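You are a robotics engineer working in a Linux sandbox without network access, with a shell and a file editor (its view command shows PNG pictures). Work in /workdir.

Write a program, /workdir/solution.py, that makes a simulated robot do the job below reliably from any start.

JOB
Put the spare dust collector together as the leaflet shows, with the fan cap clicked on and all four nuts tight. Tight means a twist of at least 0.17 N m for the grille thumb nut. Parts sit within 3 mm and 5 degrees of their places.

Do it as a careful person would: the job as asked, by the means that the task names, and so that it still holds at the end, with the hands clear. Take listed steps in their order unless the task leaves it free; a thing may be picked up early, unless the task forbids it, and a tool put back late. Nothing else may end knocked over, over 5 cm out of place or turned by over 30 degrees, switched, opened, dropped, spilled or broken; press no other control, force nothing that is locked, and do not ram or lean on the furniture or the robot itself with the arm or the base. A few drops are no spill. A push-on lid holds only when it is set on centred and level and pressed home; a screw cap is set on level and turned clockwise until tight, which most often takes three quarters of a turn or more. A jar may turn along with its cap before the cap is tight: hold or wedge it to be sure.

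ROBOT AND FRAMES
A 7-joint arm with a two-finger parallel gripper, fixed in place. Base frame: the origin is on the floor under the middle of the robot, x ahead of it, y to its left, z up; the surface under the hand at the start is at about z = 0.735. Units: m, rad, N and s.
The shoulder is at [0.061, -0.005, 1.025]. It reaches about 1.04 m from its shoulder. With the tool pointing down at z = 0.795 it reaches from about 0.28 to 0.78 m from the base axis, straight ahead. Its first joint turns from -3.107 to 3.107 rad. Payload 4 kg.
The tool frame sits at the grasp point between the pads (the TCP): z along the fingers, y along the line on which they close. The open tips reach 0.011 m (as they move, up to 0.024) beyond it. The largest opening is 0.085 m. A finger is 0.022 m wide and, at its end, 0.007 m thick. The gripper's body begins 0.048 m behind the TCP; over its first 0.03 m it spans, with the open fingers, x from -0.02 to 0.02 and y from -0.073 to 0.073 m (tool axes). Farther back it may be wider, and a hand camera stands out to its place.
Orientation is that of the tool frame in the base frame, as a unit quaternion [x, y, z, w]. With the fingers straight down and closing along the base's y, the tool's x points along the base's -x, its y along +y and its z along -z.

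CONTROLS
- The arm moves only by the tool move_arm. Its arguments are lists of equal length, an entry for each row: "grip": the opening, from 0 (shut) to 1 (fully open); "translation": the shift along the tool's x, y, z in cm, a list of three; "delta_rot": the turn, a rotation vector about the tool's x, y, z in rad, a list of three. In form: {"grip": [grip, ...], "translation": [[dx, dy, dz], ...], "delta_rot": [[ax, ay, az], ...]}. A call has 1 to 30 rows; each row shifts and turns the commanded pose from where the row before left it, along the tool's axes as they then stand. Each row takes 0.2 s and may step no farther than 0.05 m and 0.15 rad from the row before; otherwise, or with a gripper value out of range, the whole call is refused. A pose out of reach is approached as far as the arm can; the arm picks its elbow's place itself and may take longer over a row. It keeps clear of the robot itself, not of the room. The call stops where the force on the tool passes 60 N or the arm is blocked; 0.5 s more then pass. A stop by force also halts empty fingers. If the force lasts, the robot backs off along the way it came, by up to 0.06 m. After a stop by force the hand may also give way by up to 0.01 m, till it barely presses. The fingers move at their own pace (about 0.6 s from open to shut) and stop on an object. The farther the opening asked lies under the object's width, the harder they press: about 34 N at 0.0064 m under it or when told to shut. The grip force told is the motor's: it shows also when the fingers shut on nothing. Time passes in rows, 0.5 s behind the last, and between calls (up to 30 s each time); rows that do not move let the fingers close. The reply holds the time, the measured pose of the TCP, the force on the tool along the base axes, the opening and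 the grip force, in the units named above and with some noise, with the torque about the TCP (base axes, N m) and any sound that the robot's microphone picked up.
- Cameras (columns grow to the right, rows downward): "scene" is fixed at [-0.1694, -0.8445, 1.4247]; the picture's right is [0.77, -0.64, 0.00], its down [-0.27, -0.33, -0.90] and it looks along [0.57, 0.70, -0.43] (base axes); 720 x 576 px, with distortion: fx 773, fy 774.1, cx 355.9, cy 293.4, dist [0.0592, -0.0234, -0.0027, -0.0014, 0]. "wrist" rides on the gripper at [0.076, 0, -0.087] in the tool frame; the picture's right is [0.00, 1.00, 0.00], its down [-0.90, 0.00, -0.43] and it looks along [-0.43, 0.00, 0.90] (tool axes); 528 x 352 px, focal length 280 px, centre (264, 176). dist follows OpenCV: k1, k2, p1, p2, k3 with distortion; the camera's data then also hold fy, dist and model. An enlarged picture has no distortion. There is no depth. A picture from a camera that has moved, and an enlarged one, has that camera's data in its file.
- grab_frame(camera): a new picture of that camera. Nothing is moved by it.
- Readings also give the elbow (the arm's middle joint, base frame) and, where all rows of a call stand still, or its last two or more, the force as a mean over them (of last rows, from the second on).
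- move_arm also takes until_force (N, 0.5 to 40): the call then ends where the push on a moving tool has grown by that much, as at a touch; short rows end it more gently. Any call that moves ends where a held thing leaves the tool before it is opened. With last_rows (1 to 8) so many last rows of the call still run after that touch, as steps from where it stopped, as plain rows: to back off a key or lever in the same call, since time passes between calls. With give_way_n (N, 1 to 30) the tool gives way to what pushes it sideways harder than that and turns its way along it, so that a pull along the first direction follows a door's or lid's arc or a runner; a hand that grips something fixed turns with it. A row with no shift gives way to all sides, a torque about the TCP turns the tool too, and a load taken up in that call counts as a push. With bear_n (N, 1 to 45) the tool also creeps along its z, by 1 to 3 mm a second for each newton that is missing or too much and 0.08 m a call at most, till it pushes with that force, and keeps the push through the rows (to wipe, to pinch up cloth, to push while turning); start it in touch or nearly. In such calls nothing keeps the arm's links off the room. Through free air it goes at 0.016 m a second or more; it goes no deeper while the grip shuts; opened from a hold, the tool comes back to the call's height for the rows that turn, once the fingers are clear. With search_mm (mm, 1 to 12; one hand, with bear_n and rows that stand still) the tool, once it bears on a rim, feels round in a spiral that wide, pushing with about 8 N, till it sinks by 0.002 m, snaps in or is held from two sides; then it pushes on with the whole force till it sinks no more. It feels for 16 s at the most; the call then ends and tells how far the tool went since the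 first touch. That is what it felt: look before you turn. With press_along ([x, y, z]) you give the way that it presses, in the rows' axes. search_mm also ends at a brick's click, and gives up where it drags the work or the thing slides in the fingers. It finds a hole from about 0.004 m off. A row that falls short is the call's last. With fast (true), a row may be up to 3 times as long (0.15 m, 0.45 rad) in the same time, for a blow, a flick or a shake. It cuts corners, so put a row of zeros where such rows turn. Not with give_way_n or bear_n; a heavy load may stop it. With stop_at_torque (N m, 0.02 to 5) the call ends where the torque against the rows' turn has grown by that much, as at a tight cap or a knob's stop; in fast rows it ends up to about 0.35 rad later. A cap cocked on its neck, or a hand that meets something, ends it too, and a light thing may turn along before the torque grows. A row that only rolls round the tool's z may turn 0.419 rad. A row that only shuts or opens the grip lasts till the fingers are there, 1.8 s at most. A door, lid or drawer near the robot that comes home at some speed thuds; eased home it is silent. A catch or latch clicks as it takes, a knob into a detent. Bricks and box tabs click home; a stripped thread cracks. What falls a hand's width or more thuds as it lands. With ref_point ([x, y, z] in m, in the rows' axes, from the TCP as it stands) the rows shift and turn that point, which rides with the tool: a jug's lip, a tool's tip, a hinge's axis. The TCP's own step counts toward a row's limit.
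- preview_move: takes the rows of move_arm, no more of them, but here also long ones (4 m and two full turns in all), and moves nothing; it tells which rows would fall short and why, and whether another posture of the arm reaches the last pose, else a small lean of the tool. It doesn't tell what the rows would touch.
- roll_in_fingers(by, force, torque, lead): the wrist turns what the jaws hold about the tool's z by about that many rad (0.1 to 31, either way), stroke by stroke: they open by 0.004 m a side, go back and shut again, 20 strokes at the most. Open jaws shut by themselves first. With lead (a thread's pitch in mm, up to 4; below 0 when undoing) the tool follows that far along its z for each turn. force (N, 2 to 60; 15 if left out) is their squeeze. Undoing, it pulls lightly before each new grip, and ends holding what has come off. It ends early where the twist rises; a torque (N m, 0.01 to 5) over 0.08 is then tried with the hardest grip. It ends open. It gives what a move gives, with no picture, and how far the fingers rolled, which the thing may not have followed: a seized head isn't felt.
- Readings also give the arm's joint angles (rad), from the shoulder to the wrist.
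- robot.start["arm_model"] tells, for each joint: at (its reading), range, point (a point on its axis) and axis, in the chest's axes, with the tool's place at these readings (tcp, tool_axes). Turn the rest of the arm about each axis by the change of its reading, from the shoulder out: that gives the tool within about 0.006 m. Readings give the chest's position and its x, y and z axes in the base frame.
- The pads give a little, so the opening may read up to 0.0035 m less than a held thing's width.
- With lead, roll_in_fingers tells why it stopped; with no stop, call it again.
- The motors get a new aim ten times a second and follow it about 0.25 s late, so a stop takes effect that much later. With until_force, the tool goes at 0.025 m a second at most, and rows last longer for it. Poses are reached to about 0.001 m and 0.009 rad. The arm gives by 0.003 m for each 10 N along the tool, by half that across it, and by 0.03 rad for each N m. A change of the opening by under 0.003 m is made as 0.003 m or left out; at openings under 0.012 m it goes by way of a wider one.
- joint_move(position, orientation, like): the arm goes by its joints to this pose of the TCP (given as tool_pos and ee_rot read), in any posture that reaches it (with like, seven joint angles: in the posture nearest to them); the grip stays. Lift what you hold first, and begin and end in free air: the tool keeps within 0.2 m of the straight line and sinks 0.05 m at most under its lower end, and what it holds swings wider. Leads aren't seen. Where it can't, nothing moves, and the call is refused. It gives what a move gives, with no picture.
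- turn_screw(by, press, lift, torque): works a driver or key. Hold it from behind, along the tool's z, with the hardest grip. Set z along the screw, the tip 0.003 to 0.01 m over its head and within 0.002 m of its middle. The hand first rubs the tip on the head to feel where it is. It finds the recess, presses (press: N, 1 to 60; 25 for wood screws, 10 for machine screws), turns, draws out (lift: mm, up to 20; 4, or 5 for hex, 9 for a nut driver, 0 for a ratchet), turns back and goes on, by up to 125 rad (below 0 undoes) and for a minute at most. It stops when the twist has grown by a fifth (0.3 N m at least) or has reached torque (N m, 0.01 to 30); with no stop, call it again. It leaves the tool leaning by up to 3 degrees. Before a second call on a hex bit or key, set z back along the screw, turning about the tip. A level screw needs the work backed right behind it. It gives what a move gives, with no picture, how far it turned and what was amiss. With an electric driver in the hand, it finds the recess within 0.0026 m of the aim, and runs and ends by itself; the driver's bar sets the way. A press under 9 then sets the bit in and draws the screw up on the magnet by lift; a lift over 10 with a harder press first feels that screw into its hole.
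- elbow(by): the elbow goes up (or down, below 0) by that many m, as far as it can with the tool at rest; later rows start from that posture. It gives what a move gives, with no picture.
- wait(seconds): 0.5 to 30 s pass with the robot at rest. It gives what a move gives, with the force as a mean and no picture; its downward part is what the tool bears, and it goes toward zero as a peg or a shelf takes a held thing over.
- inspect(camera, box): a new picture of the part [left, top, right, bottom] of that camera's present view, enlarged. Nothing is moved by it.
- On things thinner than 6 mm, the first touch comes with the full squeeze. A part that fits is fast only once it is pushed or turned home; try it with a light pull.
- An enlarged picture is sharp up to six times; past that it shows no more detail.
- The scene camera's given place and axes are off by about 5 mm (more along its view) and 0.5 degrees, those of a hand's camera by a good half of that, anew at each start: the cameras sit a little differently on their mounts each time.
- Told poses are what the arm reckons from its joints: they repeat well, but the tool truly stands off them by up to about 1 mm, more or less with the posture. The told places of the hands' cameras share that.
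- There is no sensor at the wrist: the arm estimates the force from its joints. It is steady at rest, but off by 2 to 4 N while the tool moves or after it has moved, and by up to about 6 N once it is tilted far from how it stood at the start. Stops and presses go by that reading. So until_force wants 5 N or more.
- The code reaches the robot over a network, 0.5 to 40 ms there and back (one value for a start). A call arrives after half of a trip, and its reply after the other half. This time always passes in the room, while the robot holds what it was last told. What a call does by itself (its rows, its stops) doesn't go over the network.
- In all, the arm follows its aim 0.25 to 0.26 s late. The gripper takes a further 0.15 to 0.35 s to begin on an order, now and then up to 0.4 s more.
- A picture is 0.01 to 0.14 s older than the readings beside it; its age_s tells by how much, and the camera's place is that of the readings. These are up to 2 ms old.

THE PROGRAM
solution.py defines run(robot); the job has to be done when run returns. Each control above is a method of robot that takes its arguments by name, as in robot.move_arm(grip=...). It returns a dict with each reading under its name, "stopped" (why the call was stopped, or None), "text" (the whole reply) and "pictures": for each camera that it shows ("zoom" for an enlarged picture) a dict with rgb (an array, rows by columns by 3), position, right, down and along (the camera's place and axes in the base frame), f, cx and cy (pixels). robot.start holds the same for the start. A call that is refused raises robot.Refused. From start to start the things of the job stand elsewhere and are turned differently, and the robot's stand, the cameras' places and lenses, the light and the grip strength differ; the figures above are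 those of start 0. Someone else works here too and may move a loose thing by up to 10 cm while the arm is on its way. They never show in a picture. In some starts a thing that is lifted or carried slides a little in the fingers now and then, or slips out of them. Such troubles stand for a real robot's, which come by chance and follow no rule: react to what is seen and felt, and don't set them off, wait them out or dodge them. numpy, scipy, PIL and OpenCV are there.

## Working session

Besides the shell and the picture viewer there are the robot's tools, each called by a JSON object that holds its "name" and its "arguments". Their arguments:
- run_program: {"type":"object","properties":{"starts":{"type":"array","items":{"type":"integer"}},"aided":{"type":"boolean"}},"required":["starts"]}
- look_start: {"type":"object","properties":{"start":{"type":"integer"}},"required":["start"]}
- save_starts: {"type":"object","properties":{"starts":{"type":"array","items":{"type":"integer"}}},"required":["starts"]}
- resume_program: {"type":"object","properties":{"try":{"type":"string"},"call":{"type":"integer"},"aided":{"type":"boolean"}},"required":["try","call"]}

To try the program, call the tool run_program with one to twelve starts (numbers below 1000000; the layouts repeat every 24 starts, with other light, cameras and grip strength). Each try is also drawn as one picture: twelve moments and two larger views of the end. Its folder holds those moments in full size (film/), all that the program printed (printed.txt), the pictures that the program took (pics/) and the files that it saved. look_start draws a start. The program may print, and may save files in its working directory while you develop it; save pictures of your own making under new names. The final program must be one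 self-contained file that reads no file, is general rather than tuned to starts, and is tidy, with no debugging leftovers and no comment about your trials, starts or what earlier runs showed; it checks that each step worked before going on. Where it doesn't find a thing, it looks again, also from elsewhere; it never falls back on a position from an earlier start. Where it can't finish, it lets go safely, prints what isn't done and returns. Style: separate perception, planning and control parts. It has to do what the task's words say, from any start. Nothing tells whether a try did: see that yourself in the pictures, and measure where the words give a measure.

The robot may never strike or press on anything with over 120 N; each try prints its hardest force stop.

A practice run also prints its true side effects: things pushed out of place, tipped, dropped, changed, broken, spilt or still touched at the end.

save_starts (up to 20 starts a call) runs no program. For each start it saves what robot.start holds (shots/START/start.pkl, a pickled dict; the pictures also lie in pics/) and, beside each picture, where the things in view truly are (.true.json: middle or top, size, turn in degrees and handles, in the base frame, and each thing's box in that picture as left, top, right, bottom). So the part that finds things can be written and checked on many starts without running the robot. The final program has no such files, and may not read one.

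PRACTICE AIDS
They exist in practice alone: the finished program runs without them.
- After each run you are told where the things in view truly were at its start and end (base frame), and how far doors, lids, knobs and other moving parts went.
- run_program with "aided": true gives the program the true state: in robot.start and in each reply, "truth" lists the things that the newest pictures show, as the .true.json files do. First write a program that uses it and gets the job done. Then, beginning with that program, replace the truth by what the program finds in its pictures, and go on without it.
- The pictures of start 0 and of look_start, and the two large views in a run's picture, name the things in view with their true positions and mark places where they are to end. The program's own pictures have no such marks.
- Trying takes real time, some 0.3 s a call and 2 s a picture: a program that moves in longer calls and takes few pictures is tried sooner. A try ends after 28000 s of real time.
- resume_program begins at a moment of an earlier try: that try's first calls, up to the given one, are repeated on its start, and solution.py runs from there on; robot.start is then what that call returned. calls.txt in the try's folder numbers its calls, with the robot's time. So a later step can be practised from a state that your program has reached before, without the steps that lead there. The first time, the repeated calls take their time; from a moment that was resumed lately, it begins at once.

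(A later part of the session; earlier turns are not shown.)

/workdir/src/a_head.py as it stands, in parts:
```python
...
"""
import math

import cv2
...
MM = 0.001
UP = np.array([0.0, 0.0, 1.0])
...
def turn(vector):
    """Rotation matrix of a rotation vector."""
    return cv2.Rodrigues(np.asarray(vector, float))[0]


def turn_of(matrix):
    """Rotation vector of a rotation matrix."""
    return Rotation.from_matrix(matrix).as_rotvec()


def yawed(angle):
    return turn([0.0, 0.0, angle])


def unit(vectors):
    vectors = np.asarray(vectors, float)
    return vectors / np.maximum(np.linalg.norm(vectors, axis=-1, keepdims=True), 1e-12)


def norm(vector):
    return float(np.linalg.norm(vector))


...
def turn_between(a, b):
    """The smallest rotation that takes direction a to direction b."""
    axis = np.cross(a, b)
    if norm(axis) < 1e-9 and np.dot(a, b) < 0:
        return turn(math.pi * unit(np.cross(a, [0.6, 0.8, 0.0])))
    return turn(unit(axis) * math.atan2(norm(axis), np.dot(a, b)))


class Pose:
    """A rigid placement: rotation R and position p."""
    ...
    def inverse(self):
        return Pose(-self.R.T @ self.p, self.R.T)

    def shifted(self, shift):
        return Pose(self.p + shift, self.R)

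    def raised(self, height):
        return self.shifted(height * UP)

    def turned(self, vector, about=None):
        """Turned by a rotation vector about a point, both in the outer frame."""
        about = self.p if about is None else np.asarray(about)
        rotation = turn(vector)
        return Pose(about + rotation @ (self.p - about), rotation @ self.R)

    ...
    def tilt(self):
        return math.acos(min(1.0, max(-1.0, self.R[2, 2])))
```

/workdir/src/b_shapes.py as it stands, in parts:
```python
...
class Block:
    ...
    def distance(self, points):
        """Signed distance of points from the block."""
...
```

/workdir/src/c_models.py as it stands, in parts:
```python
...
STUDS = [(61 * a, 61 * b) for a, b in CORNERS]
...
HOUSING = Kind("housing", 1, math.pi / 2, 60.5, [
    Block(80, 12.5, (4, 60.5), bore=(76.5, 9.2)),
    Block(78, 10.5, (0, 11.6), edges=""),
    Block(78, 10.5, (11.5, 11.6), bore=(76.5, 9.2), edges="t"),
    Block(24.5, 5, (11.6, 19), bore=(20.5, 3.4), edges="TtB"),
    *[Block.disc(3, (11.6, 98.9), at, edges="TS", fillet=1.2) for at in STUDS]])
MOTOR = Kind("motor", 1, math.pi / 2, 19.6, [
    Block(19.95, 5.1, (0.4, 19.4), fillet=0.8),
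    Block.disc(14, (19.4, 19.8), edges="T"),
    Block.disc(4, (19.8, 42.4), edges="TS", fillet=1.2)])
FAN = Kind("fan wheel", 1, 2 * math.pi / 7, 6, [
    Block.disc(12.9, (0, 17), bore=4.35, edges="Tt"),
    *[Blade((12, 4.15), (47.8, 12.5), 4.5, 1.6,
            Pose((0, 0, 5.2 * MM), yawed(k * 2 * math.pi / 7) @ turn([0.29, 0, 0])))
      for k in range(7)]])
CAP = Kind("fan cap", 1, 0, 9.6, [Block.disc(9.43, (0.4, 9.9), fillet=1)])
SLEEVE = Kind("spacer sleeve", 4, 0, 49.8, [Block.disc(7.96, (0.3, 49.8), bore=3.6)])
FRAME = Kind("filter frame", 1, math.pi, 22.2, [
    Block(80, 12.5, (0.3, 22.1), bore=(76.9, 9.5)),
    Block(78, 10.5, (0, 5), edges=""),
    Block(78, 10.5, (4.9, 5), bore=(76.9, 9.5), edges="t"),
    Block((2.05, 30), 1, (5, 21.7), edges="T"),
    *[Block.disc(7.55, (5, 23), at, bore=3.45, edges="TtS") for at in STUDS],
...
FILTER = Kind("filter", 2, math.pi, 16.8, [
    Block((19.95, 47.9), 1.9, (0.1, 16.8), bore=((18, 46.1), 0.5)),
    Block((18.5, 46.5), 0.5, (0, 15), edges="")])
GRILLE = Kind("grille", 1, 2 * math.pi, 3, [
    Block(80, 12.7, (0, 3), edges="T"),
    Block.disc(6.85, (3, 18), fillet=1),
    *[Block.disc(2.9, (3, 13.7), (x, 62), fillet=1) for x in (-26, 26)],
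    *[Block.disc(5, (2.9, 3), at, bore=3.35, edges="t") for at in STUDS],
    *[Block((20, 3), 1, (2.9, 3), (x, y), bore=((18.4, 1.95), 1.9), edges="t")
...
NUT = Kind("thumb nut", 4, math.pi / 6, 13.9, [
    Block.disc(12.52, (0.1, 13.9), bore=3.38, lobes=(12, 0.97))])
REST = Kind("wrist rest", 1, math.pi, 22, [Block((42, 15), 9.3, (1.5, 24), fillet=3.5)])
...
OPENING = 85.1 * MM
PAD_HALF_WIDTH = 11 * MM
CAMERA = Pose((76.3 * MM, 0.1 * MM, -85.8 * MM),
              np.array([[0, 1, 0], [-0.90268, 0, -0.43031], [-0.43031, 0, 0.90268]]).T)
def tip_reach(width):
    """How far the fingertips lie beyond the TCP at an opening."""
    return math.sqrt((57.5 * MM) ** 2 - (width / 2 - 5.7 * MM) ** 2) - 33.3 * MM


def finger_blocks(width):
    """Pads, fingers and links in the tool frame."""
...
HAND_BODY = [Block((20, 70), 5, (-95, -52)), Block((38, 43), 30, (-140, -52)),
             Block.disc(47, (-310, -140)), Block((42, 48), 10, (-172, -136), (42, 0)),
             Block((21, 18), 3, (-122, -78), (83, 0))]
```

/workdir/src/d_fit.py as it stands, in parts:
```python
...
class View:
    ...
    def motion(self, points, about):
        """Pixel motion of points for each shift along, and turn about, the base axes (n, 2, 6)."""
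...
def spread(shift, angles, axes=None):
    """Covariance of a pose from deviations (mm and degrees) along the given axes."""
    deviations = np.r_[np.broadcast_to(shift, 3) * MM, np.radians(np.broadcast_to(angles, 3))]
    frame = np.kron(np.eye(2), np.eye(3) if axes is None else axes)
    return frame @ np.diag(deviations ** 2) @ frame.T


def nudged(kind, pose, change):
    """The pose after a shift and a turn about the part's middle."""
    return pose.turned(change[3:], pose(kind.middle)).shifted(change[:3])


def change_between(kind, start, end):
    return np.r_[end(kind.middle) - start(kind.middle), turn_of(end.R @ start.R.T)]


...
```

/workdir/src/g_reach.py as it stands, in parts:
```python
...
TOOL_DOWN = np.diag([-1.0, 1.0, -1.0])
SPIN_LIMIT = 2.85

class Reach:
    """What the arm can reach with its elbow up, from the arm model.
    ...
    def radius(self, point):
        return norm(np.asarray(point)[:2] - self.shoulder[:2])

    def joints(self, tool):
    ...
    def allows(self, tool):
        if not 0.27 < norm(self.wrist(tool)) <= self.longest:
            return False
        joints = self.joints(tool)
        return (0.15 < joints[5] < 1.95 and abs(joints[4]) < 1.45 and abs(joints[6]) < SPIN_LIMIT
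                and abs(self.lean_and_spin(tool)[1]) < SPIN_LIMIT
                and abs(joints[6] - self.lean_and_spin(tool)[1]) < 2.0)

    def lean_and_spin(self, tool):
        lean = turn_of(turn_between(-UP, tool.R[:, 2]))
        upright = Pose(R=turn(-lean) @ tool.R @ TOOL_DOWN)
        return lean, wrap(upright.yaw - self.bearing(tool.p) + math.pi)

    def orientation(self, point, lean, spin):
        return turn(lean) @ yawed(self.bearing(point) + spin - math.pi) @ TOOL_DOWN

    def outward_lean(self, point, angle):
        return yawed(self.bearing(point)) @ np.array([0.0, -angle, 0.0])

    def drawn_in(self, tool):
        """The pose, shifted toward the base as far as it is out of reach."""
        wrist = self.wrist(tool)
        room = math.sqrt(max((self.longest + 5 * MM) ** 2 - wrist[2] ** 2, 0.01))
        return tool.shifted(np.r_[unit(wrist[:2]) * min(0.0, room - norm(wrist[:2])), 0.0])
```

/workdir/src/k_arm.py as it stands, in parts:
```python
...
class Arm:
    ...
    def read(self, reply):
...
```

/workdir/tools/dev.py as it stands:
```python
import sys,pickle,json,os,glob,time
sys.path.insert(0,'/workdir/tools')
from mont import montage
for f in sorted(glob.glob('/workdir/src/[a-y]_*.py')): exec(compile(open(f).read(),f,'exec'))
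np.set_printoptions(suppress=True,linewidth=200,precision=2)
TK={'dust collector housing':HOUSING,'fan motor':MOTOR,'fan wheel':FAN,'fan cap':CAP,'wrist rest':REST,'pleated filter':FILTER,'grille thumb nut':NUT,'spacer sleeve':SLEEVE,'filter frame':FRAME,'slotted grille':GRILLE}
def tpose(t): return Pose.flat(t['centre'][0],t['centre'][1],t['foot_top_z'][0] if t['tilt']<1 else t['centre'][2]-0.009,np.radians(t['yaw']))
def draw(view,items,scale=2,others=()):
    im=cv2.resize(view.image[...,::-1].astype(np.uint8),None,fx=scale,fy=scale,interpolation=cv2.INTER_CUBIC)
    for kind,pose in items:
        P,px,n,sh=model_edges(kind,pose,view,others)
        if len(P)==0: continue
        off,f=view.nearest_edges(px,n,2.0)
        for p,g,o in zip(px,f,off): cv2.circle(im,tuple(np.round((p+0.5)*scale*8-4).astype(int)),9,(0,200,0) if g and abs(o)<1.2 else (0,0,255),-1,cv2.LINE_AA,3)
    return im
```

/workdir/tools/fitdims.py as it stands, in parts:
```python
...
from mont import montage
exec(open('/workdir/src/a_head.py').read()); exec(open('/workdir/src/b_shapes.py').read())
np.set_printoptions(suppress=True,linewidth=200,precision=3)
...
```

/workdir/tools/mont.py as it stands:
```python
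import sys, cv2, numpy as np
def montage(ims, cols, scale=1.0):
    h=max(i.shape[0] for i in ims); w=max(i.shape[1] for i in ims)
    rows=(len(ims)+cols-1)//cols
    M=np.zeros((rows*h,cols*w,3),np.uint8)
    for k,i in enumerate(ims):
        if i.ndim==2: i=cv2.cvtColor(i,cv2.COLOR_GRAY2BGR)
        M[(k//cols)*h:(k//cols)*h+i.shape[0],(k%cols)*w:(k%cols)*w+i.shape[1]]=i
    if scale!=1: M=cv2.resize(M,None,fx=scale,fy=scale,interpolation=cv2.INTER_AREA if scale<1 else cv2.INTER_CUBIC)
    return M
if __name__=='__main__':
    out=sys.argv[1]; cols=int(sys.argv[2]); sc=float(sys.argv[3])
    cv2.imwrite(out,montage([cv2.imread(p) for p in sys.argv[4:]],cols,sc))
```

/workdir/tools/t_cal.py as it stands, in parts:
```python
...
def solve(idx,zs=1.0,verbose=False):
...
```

```bash
cd /workdir && cat > src/e_part.py <<'EOF'


class Part:
    """A part with its estimated pose and the covariance of that estimate."""

    def __init__(self, kind, pose, covariance):
        self.kind, self.pose, self.covariance = kind, pose, covariance
        self.fitted = False

    @property
    def middle(self):
        return self.pose(self.kind.middle)

    def carry(self, motion):
        frame = np.kron(np.eye(2), motion.R)
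        self.pose, self.covariance = motion @ self.pose, frame @ self.covariance @ frame.T

    def noise(self, found, view):
        """Covariance of a match, with what a single picture gets wrong about depth and tilt."""
        ray = self.middle - view.camera.p
        size = max(self.kind.radius, self.kind.height / 4)
        depth = math.hypot(0.25, 0.08 * norm(ray) / size)
        return found.covariance + spread((0.15, 0.15, depth), math.hypot(0.1, 0.015 / size),
                                         turn_between(UP, unit(ray)))

    def surprise(self, found, view):
        """How many deviations a match lies from the estimate."""
        change = change_between(self.kind, self.pose, found.pose)
        return math.sqrt(change @ np.linalg.solve(self.covariance + self.noise(found, view), change))

    def fuse(self, found, view):
        gain = self.covariance @ np.linalg.inv(self.covariance + self.noise(found, view))
        self.pose = nudged(self.kind, self.pose, gain @ change_between(self.kind, self.pose, found.pose))
        self.covariance = (np.eye(6) - gain) @ self.covariance
        self.covariance = (self.covariance + self.covariance.T) / 2
EOF
cat > src/h_plan.py <<'EOF'


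TABLE = 0.735
TRAVEL_HEIGHT = TABLE + 130 * MM
HOVER_HEIGHT = TABLE + 65 * MM
BODY_SKIN = np.vstack([block.skin(12 * MM) for block in HAND_BODY])


class Scene:
    """The parts and the leaflet's stand, as things to keep the hand clear of."""

    def __init__(self):
        self.parts = []
        self.fixtures = []

    def of_kind(self, kind, fitted):
        return [part for part in self.parts if part.kind is kind and part.fitted == fitted]

    def near(self, point, distance, skip=()):
        return [part for part in self.parts if part not in skip
                and norm((part.middle - point)[:2]) < distance + part.kind.radius]

    def clearance(self, tool, opening, parts):
        """Room between the hand and the parts; the hand's body counts as 6 mm larger."""
        fingers, local = finger_blocks(opening), tool.inverse()
        tips = tool(np.vstack([block.skin(6 * MM) for block in fingers[:4]]))
        body = tool(BODY_SKIN)
        room = body[:, 2].min() - TABLE - 20 * MM
        for fixture in self.fixtures:
            room = min(room, fixture.distance(np.vstack([tips, body])).min() - 6 * MM)
        for part in parts:
            skin = (local @ part.pose)(part.kind.skin)
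            room = min(room, *(block.distance(skin).min() for block in fingers),
                       *(block.distance(skin).min() - 6 * MM for block in HAND_BODY))
            if norm((part.middle - tool.p)[:2]) < part.kind.radius + 50 * MM:
                room = min(room, part.kind.distance(part.pose.inverse()(tips)).min())
        return room


class Grip:
    """A place where a kind of part can be pinched (sizes in mm, directions in degrees).

    `floor` is the lowest height for the fingertips, `across` lists the closing directions
    and `skews` the angles by which the pads may meet the faces when the part is far off.
    """

    def __init__(self, width, floor, across=range(0, 180, 15), at=(0, 0), squeeze=8.0, cost=0.0,
                 skews=()):
        self.width, self.floor, self.squeeze = width * MM, floor * MM, squeeze * MM
        self.across, self.skews = np.radians(across), np.radians(skews)
        self.at, self.cost = np.array(at) * MM, cost


GRIPS = {
    MOTOR: [Grip(39.9, 9.5, (0, 90))],
    FAN: [Grip(25.8, 10)],
    CAP: [Grip(18.9, 2.5)],
    SLEEVE: [Grip(15.9, 36)],
    FRAME: [Grip(4.1, 11, (0,)),
            *[Grip(4.1, 11, (0,), (0, y), cost=0.5, skews=(4, 8)) for y in (-20, 20)],
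            *[Grip(3.1, 7, (0,), (x, y), cost=1.2, skews=(4, 8))
              for x in (-78.4, 78.4) for y in (-35, 0, 35)],
            *[Grip(3.1, 7, (90,), (x, y), cost=1.2, skews=(4, 8))
              for x in (-35, 0, 35) for y in (-78.4, 78.4)]],
    FILTER: [Grip(39.9, 6.5, (0,), squeeze=3, skews=(5, 10, 15, 20))],
    GRILLE: [Grip(13.7, 4.5)],
    NUT: [Grip(24.2, 4, range(15, 180, 30))],
    REST: [Grip(30, 5, (90,), skews=(5, 10, 15, 20))],
    HOUSING: [Grip(3.5, 42, (0,), (x, 0)) for x in (-78.2, 78.2)]
    + [Grip(3.5, 42, (90,), (0, y)) for y in (-78.2, 78.2)]}
PITCHES = np.radians([0, 2, 4, 6, 9, 12, 15, 18, 21, 25, 29, 33, 37, 41, 45, 50, 55, 60])


class Grasp:
    """A tool pose in a part's frame that pinches it at a grip."""

    def __init__(self, grip, direction, pitch, skew=0.0):
        self.grip, self.pitch, self.skew = grip, pitch, skew
        self.opening = grip.width + 13 * MM + 45 * MM * math.tan(abs(skew))
        upright = yawed(direction - math.pi / 2) @ TOOL_DOWN
        rotation = upright @ turn([0, pitch, 0])
        tip = tip_reach(grip.width)
        back = -math.copysign(PAD_HALF_WIDTH, pitch)
        corner = np.r_[grip.at, grip.floor] + upright[:, 0] * back * (1 - abs(pitch) / math.radians(45))
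        self.square = Pose(corner - rotation @ (back, 0, tip), rotation)
        self.tool = self.square.turned(skew * rotation[:, 0], self.square((0, 0, tip - 8 * MM)))
        self.tool = self.tool.raised(abs(self.tool.R[2, 1]) * (self.opening / 2 + 7 * MM))
        self.cost = grip.cost + (1.5 if pitch > 0 else 3.0) * abs(pitch) + 8 * abs(skew)


def hovering(tool, opening):
    """The tool pose raised until its fingertips clear the loose parts."""
    lowest = tool(np.array([(x, 0, tip_reach(opening)) for x in (-PAD_HALF_WIDTH, PAD_HALF_WIDTH)]))
    return tool.raised(max(HOVER_HEIGHT - lowest[:, 2].min(), 25 * MM))


class Transfer:
    """A grasp of a part and the place to which it is to bring it."""

    def __init__(self, grasp, place, cost):
        self.grasp, self.place, self.cost = grasp, place, cost


def plan_transfer(scene, reach, part, places, rise, rough, doubt):
    """The best way to bring a part to one of the places, coming down by `rise` at the end.

    A rough transfer may use any grip; `doubt` adds a cost to the tool pose of a grasp.
    """
    options = []
    for grip in GRIPS[part.kind] if rough else GRIPS[part.kind][:1]:
        skews = [0.0, *grip.skews, *-grip.skews] if rough else [0.0]
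        pitches = PITCHES if rough else PITCHES[PITCHES < math.radians(26)]
        for direction, sign, skew in itertools.product(np.r_[grip.across, grip.across + math.pi],
                                                       (1, -1), skews):
            for pitch in sign * pitches[sign < 0:]:
                grasp = Grasp(grip, direction, pitch, skew)
                tool = part.pose @ grasp.tool
                if not (reach.allows(tool) and reach.allows(hovering(tool, grasp.opening))):
                    continue
                ends = [(place, place @ grasp.square) for place in places]
                ends = [Transfer(grasp, place, grasp.cost + reach.strain(tool) + reach.strain(end))
                        for place, end in ends if reach.allows(end) and reach.allows(end.raised(rise))]
                options += sorted(ends, key=lambda option: option.cost)[:6]
                if ends:
                    break
    best, pick_costs = None, {}
    for option in sorted(options, key=lambda option: option.cost):
        if best is not None and option.cost >= best.cost:
            break
        grasp = option.grasp
        if grasp not in pick_costs:
            tool = part.pose @ grasp.tool
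            others = scene.near(tool.p, 0.15, [part])
            room = min(scene.clearance(tool.raised(height), grasp.opening, others)
                       for height in (0, 30 * MM))
            blocked = room < 2 * MM or scene.clearance(tool, grasp.opening, [part]) < 0.5 * MM
            pick_costs[grasp] = math.inf if blocked else max(0.0, 1 - room / (12 * MM)) + doubt(tool, grasp)
        option.cost += pick_costs[grasp]
        if option.cost < (math.inf if best is None else best.cost):
            end = option.place @ grasp.square
            if scene.clearance(end, grasp.grip.width + 6 * MM, scene.near(end.p, 0.15, [part])) > 0.8 * MM:
                best = option
    return best


def viewpoint(scene, reach, point, distance, spins, slant=0.0):
    """A tool pose whose camera looks down on a point; `slant` tips the view away from upright."""
    ray = CAMERA.R @ unit([0.0, -0.23, 1.0])
    level = math.atan2(-ray[0], ray[2])
    best, least = None, math.inf
    for rank, spin in enumerate(spins):
        for pitch, lean in itertools.product((level - slant, -slant), np.arange(0, 0.95, 0.06)):
            rotation = reach.orientation(point, reach.outward_lean(point, lean), spin) @ turn([0, pitch, 0])
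            tool = Pose(point - rotation @ (distance * ray + CAMERA.p), rotation)
            cost = abs(math.acos(-(rotation @ ray)[2]) - slant) + 0.1 * rank
            if cost < least and reach.allows(tool) and scene.clearance(tool, OPENING, []) > 10 * MM:
                best, least = tool, cost
    return best


def route(reach, start, end, height, level):
    """Poses that rise to the height, swing round the base and come down again.

    With `level` the lean turns along with the tool, which keeps a held part level.
    """
    def chart(tool):
        lean, spin = reach.lean_and_spin(tool)
        bearing = reach.bearing(tool.p)
        lean = yawed(-bearing - level * spin) @ lean
        return np.array([bearing, reach.radius(tool.p), tool.p[2], spin, lean[0], lean[1]])

    def pose(bearing, radius, z, spin, *lean):
        point = np.r_[reach.shoulder[:2] + radius * yawed(bearing)[:2, 0], z]
        lean = yawed(bearing + level * spin) @ np.r_[lean, 0.0]
        return reach.drawn_in(Pose(point, reach.orientation(point, lean, spin)))

    corners = [chart(tool) for tool in (start, start.raised(max(0.0, height - start.p[2])),
                                        end.raised(max(0.0, height - end.p[2])), end)]
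    poses = []
    for a, b in zip(corners, corners[1:]):
        change = b - a
        way = norm([change[0] * max(a[1], b[1]), change[1], change[2]])
        swing = abs(change[0] + change[3]) + norm(change[4:]) + abs(change[0]) * norm(a[4:])
        count = math.ceil(max(way / (40 * MM), swing / 0.14) - 1e-6)
        poses += [pose(*(a + change * (k + 1) / count)) for k in range(count)]
    return poses[:-1] + [end]
EOF
python3 - <<'EOF'
import re
p='/workdir/src/g_reach.py'
s=open(p).read()
s=s.replace("SPIN_LIMIT = 2.85","SPIN_LIMIT = 2.65")
s=s.replace('''        joints = self.joints(tool)
        return (0.15 < joints[5] < 1.95 and abs(joints[4]) < 1.45 and abs(joints[6]) < SPIN_LIMIT
                and abs(self.lean_and_spin(tool)[1]) < SPIN_LIMIT
                and abs(joints[6] - self.lean_and_spin(tool)[1]) < 2.0)
''','''        spin = self.lean_and_spin(tool)[1]
        if abs(spin) > SPIN_LIMIT:
            return False
        twist, bend, roll = self.joints(tool)[4:]
        return 0.15 < bend < 1.95 and abs(twist) < 1.45 and abs(roll) < SPIN_LIMIT and abs(roll - spin) < 2

    def strain(self, tool):
        """A small cost for a spin near its limit."""
        return 0.02 * self.lean_and_spin(tool)[1] ** 2
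''')
s=s.replace('''        lean = turn_of(turn_between(-UP, tool.R[:, 2]))
        upright''','''        x, y, z = tool.R[:, 2]
        lean = np.array([y, -x, 0.0]) * math.atan2(math.hypot(x, y), -z) / max(math.hypot(x, y), 1e-9)
        upright''')
open(p,'w').write(s)
p='/workdir/src/a_head.py'
s=open(p).read()
s=s.replace("import math\n","import itertools\nimport math\n")
s=s.replace("    return float(np.linalg.norm(vector))","    return math.hypot(*vector)")
open(p,'w').write(s)
EOF
cat > tools/t_plan.py <<'EOF'
exec(open('/workdir/tools/dev.py').read())
def truth(s):
    f=sorted(glob.glob(f'/workdir/shots/{s}/pics/*scene*.true.json'))[0]
    T=json.load(open(f)); return T['things'] if isinstance(T,dict) else T
def places(kind,seat):
    n=12 if kind.period<1 else int(round(2*math.pi/kind.period))
    return [seat@Pose(R=yawed(2*math.pi*k/n)) for k in range(n)]
for s in map(int,sys.argv[1:]):
    st=pickle.load(open(f'/workdir/shots/{s}/start.pkl','rb')); reach=Reach(st); sc=Scene()
    sc.parts=[Part(TK[t['name']],tpose(t),spread(1,1)) for t in truth(s)]
    H=sc.of_kind(HOUSING,False)[0]; H.fitted=True
    far=max(reach.radius(H.pose([a*MM,b*MM,0])) for a,b in STUDS)
    if far>0.695: H.pose=H.pose.shifted(-(far-0.695)*yawed(reach.bearing(H.pose.p))[:,0])
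    steps=[(MOTOR,(0,0,11.5),20),(FAN,(0,0,31.5),35),(CAP,(0,0,48.5),20),*[(SLEEVE,(a,b,27),84) for a,b in STUDS],(FRAME,(0,0,61.5),50),(FILTER,(36,0,66.5),30),(FILTER,(-36,0,66.5),30),(GRILLE,(0,0,84.5),27),*[(NUT,(a,b,97),12) for a,b in STUDS[:3]],(REST,(0,62,87.5),25)]
    out=[]; t0=time.time()
    for kind,at,rise in steps:
        c=sc.of_kind(kind,False)
        if not c: out.append(kind.name[-5:]+' ?'); continue
        part=c[0]; seat=H.pose@Pose(np.array(at)*MM)
        T=plan_transfer(sc,reach,part,places(kind,seat),rise*MM,False,lambda t,g:0)
        if T: out.append(f'{kind.name[-5:]} {np.degrees(T.grasp.pitch):.0f}')
        else:
            spot=Pose(np.r_[reach.shoulder[:2]+0.36*yawed(reach.bearing(H.pose.p))[:2,0],TABLE])
            sc2=Scene(); sc2.parts=[p for p in sc.parts if norm((p.middle-spot.p)[:2])>0.25]
            T=plan_transfer(sc2,reach,part,[spot@Pose(R=yawed(k*math.pi/4)) for k in range(8)],0.06,True,lambda t,g:0)
            out.append(f'[{kind.name[-5:]} '+(f'{np.degrees(T.grasp.pitch):.0f} sk{np.degrees(T.grasp.skew):.0f} at{T.grasp.grip.at[0]*1000:.0f},{T.grasp.grip.at[1]*1000:.0f}]' if T else 'NONE]'))
        part.pose=seat if kind is not SLEEVE else seat.raised(-15.5*MM); part.fitted=True
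    print(s,' | '.join(out),f'{time.time()-t0:.0f}s',flush=True)
EOF
(python3 tools/t_plan.py $(seq 0 11) > /tmp/a.txt &  python3 tools/t_plan.py $(seq 12 23) > /tmp/b.txt; wait); cat /tmp/a.txt /tmp/b.txt
```

```text
0 motor 0 | wheel 9 | n cap 4 | leeve 0 | leeve 0 | leeve 6 | leeve 0 | [frame 25 sk0 at35,-78] | ilter 18 | ilter 0 | rille 2 | b nut 0 | b nut 0 | b nut 0 | [ rest 18 sk-15 at0,0] 2s
1 motor 0 | wheel 4 | n cap 0 | leeve 0 | leeve 0 | leeve 0 | leeve 0 | [frame 15 sk0 at78,-35] | ilter 9 | ilter 0 | rille 0 | b nut 0 | b nut 0 | b nut 0 | [ rest 18 sk-10 at0,0] 1s
2 motor 0 | wheel 4 | n cap 6 | leeve 0 | leeve 0 | leeve 4 | leeve 0 | [frame 15 sk0 at78,-35] | ilter 0 | ilter 0 | rille 0 | b nut 0 | b nut 0 | b nut 0 | [ rest 18 sk-10 at0,0] 1s
3 motor 9 | wheel 2 | n cap 0 | leeve 0 | leeve 0 | leeve 0 | leeve 4 | [frame 15 sk0 at78,-35] | ilter 0 | ilter 0 | rille 6 | b nut 0 | b nut 0 | b nut 0 | [ rest 18 sk-10 at0,0] 1s
4 motor 2 | wheel 15 | n cap 0 | leeve 2 | leeve 0 | leeve 6 | leeve 0 | [frame 25 sk0 at0,20] | ilter 0 | ilter 0 | rille 9 | b nut 0 | b nut 0 | b nut 0 | [ rest 18 sk-20 at0,0] 1s
5 motor 0 | wheel 0 | n cap 0 | leeve 4 | leeve 0 | leeve 2 | leeve 0 | frame 25 | ilter 6 | ilter 0 | rille 9 | b nut 0 | b nut 0 | b nut 0 | [ rest 25 sk-5 at0,0] 1s
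6 motor 0 | wheel 0 | n cap 0 | leeve 4 | leeve 0 | leeve 0 | leeve 0 | frame 25 | ilter 0 | ilter 0 | rille 9 | b nut 0 | b nut 0 | b nut 0 | [ rest 25 sk-5 at0,0] 1s
7 motor 0 | wheel 4 | n cap 0 | leeve 0 | leeve 0 | leeve 0 | leeve 0 | [frame 15 sk0 at78,-35] | ilter 9 | ilter 0 | rille 0 | b nut 0 | b nut 0 | b nut 0 | [ rest 18 sk-10 at0,0] 1s
8 motor 0 | wheel 0 | n cap 0 | leeve 6 | leeve 15 | leeve 0 | leeve 0 | frame 6 | ilter 0 | ilter 0 | [rille 29 sk0 at0,0] | b nut 0 | b nut 0 | b nut 0 |  rest 21 1s
9 motor 0 | wheel 2 | n cap 0 | leeve 0 | leeve 6 | leeve 12 | leeve 0 | frame 21 | ilter 0 | ilter 0 | [rille 29 sk0 at0,0] | b nut 0 | b nut 0 | b nut 0 | [ rest 21 sk-10 at0,0] 1s
10 motor 0 | wheel 6 | n cap 0 | leeve 2 | leeve 0 | leeve 0 | leeve 0 | [frame 15 sk0 at78,-35] | ilter 12 | ilter 0 | rille 6 | b nut 0 | b nut 0 | b nut 0 | [ rest 25 sk-10 at0,0] 1s
11 motor 0 | wheel 9 | n cap 0 | leeve 0 | leeve 0 | leeve 0 | leeve 0 | [frame 25 sk0 at78,-35] | ilter 9 | ilter 0 | rille 4 | b nut 0 | b nut 0 | b nut 0 | [ rest 18 sk-15 at0,0] 1s
12 motor 0 | wheel 2 | n cap 0 | leeve 4 | leeve 0 | leeve 2 | leeve 0 | [frame 25 sk0 at78,-35] | [ilter 21 sk-10 at0,0] | ilter 0 | rille 12 | b nut 0 | b nut 0 | b nut 0 | [ rest 18 sk-15 at0,0] 1s
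13 motor 0 | wheel 4 | n cap 0 | leeve 0 | leeve 0 | leeve 0 | leeve 0 | [frame 15 sk0 at78,-35] | ilter 9 | ilter 0 | rille 0 | [b nut 0 sk0 at0,0] | b nut 0 | b nut 0 | [ rest 18 sk-10 at0,0] 2s
14 motor 0 | wheel 0 | n cap 0 | leeve 0 | leeve 4 | leeve 0 | leeve 0 | frame 25 | ilter 0 | ilter 0 | rille 6 | b nut 0 | b nut 0 | b nut 0 | [ rest 25 sk-5 at0,0] 1s
15 motor 4 | wheel 2 | n cap 0 | leeve 0 | leeve 0 | leeve 0 | leeve 0 | [frame 15 sk0 at78,-35] | ilter 0 | ilter 0 | rille 0 | b nut 0 | b nut 4 | b nut 0 | [ rest 18 sk-10 at0,0] 1s
16 motor 0 | wheel 15 | n cap 0 | leeve 4 | leeve 0 | leeve 0 | leeve 0 | [frame 18 sk0 at-35,-78] | ilter 0 | ilter 0 | rille 0 | b nut 0 | b nut 0 | b nut 0 | [ rest 18 sk-20 at0,0] 1s
17 motor 0 | wheel 0 | n cap 0 | leeve 0 | leeve 0 | leeve 0 | leeve 6 | frame 25 | ilter 0 | ilter 0 | rille 6 | b nut 0 | b nut 0 | b nut 0 | [ rest 25 sk-5 at0,0] 1s
18 motor 0 | wheel 4 | n cap 0 | leeve 0 | leeve 0 | leeve 9 | leeve 0 | [frame 15 sk0 at78,-35] | ilter 9 | ilter 0 | rille 12 | b nut 0 | b nut 0 | b nut 0 | [ rest 21 sk-15 at0,0] 2s
19 motor 0 | wheel 0 | n cap 0 | leeve 0 | leeve 9 | leeve 0 | leeve 0 | frame 18 | ilter 0 | ilter 0 | rille 4 | b nut 0 | b nut 0 | b nut 0 | [ rest 15 sk-5 at0,0] 1s
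20 motor 4 | wheel 25 | n cap 0 | leeve 4 | leeve 0 | leeve 2 | leeve 0 | [frame NONE] | ilter 0 | ilter 0 | rille 0 | b nut 0 | b nut 4 | b nut 0 | [ rest NONE] 1s
21 motor 0 | wheel 0 | n cap 0 | leeve 0 | leeve 0 | leeve 4 | leeve 0 | frame 25 | ilter 0 | ilter 0 | rille 0 | b nut 0 | b nut 0 | b nut 0 | [ rest 25 sk-5 at0,0] 1s
22 motor 0 | wheel 15 | n cap 0 | leeve 0 | leeve 0 | leeve 0 | leeve 0 | [frame 33 sk0 at78,-35] | [ilter -37 sk5 at0,0] | ilter 0 | rille 0 | b nut 0 | b nut 0 | b nut 0 | [ rest 18 sk-20 at0,0] 1s
23 motor 0 | wheel 0 | n cap 0 | leeve 0 | leeve 0 | leeve 0 | leeve 0 | frame 12 | ilter 0 | ilter 0 | rille 18 | b nut 0 | b nut 0 | b nut 0 | [ rest 21 sk-10 at0,0] 1s
```

```bash
cd /workdir && python3 - <<'EOF'
exec(open('/workdir/tools/dev.py').read())
for s in range(0,24):
    st=pickle.load(open(f'shots/{s}/start.pkl','rb'))
    p=st['pictures']['wrist']; T=Pose(st['tool_pos'],Rotation.from_quat(st['ee_rot']).as_matrix())
    C=T.inverse()@Pose(p['position'],np.array([p['right'],p['down'],p['along']]).T)
    print(s,C.p*1000,turn_of(C.R@CAMERA.R.T)*1000,p['f'],p['cx'],p['cy'],p['rgb'].shape,[k for k in p if k not in('rgb','position','right','down','along','f','cx','cy')],st['width'])
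print(st.keys())
print(st['text'][:1500])
EOF
tail -5 runs/008_start28/calls.txt; ls runs/008_start28; ls -la --time-style=full-iso runs | tail
```

```text
0 [ 76.23   0.17 -85.75] [0.93 2.2  1.55] 279.5 264.0 176.0 (352, 528, 3) ['age_s'] 0.0852
1 [ 76.2    0.25 -85.5 ] [ 0.65 -1.1  -0.47] 279.5 264.0 176.0 (352, 528, 3) ['age_s'] 0.0851
2 [ 76.3   0.1 -85.5] [-0.59 -0.12  0.5 ] 279.5 264.0 176.0 (352, 528, 3) ['age_s'] 0.0851
3 [ 76.6    0.25 -85.7 ] [-0.01 -1.88 -0.58] 279.5 264.0 176.0 (352, 528, 3) ['age_s'] 0.0852
4 [ 76.4    0.25 -86.  ] [ 0.38 -1.28 -2.29] 279.5 264.0 176.0 (352, 528, 3) ['age_s'] 0.0852
5 [ 76.2    0.05 -85.8 ] [ 0.67  0.78 -1.01] 279.5 264.0 176.0 (352, 528, 3) ['age_s'] 0.0853
6 [ 76.     0.15 -86.1 ] [0.21 0.91 0.52] 279.5 264.0 176.0 (352, 528, 3) ['age_s'] 0.0852
7 [ 76.2    0.15 -85.8 ] [-0.68 -0.21  0.53] 279.5 264.0 176.0 (352, 528, 3) ['age_s'] 0.0852
8 [ 76.3    0.15 -85.8 ] [-0.86  0.56 -0.58] 279.5 264.0 176.0 (352, 528, 3) ['age_s'] 0.0851
9 [ 76.2   0.1 -85.5] [ 0.1  -2.22  0.97] 279.5 264.0 176.0 (352, 528, 3) ['age_s'] 0.0853
10 [ 76.23   0.17 -85.95] [ 1.49 -0.18  0.4 ] 279.5 264.0 176.0 (352, 528, 3) ['age_s'] 0.0851
11 [ 76.3    0.35 -85.6 ] [0.31 0.6  0.38] 279.5 264.0 176.0 (352, 528, 3) ['age_s'] 0.0853
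12 [ 76.5    0.25 -85.8 ] [ 1.91  1.49 -2.09] 279.5 264.0 176.0 (352, 528, 3) ['age_s'] 0.0852
13 [ 76.3    0.15 -85.7 ] [ 0.31  0.69 -2.19] 279.5 264.0 176.0 (352, 528, 3) ['age_s'] 0.0853
14 [ 78.03  -0.2  -84.96] [ 1.    0.68 -0.98] 279.5 264.0 176.0 (352, 528, 3) ['age_s'] 0.0851
15 [ 76.6    0.05 -85.8 ] [0.71 0.33 0.21] 279.5 264.0 176.0 (352, 528, 3) ['age_s'] 0.0853
16 [ 76.5    0.15 -85.7 ] [-0.37 -0.83 -1.24] 279.5 264.0 176.0 (352, 528, 3) ['age_s'] 0.0853
17 [ 76.4    0.05 -85.6 ] [ 0.4  -1.55  0.4 ] 279.5 264.0 176.0 (352, 528, 3) ['age_s'] 0.0853
18 [ 76.5    0.15 -85.6 ] [-0.33 -0.12  0.34] 279.5 264.0 176.0 (352, 528, 3) ['age_s'] 0.0851
19 [ 76.23   0.4  -85.55] [-0.03  0.9  -0.59] 279.5 264.0 176.0 (352, 528, 3) ['age_s'] 0.0851
20 [ 76.6    0.08 -85.9 ] [-0.8  -1.19  1.38] 279.5 264.0 176.0 (352, 528, 3) ['age_s'] 0.0853
21 [ 76.43   0.3  -85.85] [-0.01  2.11  0.73] 279.5 264.0 176.0 (352, 528, 3) ['age_s'] 0.0851
22 [ 76.13   0.57 -85.75] [ 1.04 -0.62  0.79] 279.5 264.0 176.0 (352, 528, 3) ['age_s'] 0.0851
23 [ 76.33  -0.15 -86.05] [-0.31  0.77 -0.39] 279.5 264.0 176.0 (352, 528, 3) ['age_s'] 0.0853
dict_keys(['stopped', 'text', 't', 'tool_pos', 'ee_rot', 'wrist_force', 'moment', 'width', 'finger_force', 'joint angles', 'elbow', 'chest position', 'chest axes', 'pictures', 'arm_model'])
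t: 0.0
tool_pos: [0.5295, 0.1535, 0.9863]
ee_rot: [0.001, 1.0, 0.0, 0.001]
wrist_force: [0.0, 0.0, 0.0]
moment: [0.0, 0.0, 0.0]
width: 0.0853
finger_force: 0.1
joint angles: [-0.108, 0.59, -0.726, 1.396, 0.393, 1.3, 2.505]
elbow: [0.2881, -0.032, 1.3769]
chest position: [0.0002, -0.0001, 1.0247]
chest axes: [[1.0, -0.0004, 0.0], [0.0004, 1.0, 0.0], [0.0, 0.0, 1.0]]
35 48.8 s inspect
36 54.6 s move_arm
37 54.6 s inspect
38 57.3 s move_arm
39 57.3 s inspect
calls.txt
film
film.png
log.pkl
pics
printed.txt
solution.py
total 32
drwxr-xr-x  8 agent agent 4096 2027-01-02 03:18:34.289681879 +0000 .
drwxr-xr-x 11 agent agent 4096 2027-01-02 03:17:58.657680176 +0000 ..
drwxr-xr-x  4 agent agent 4096 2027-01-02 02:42:49.829579361 +0000 003_start2
drwxr-xr-x  4 agent agent 4096 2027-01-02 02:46:55.117591087 +0000 004_start2
drwxr-xr-x  4 agent agent 4096 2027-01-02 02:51:28.137604139 +0000 005_start1
drwxr-xr-x  4 agent agent 4096 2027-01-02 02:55:07.993614650 +0000 006_start1
drwxr-xr-x  4 agent agent 4096 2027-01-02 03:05:31.457644455 +0000 007_start19
drwxr-xr-x  4 agent agent 4096 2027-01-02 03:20:08.121686365 +0000 008_start28
```

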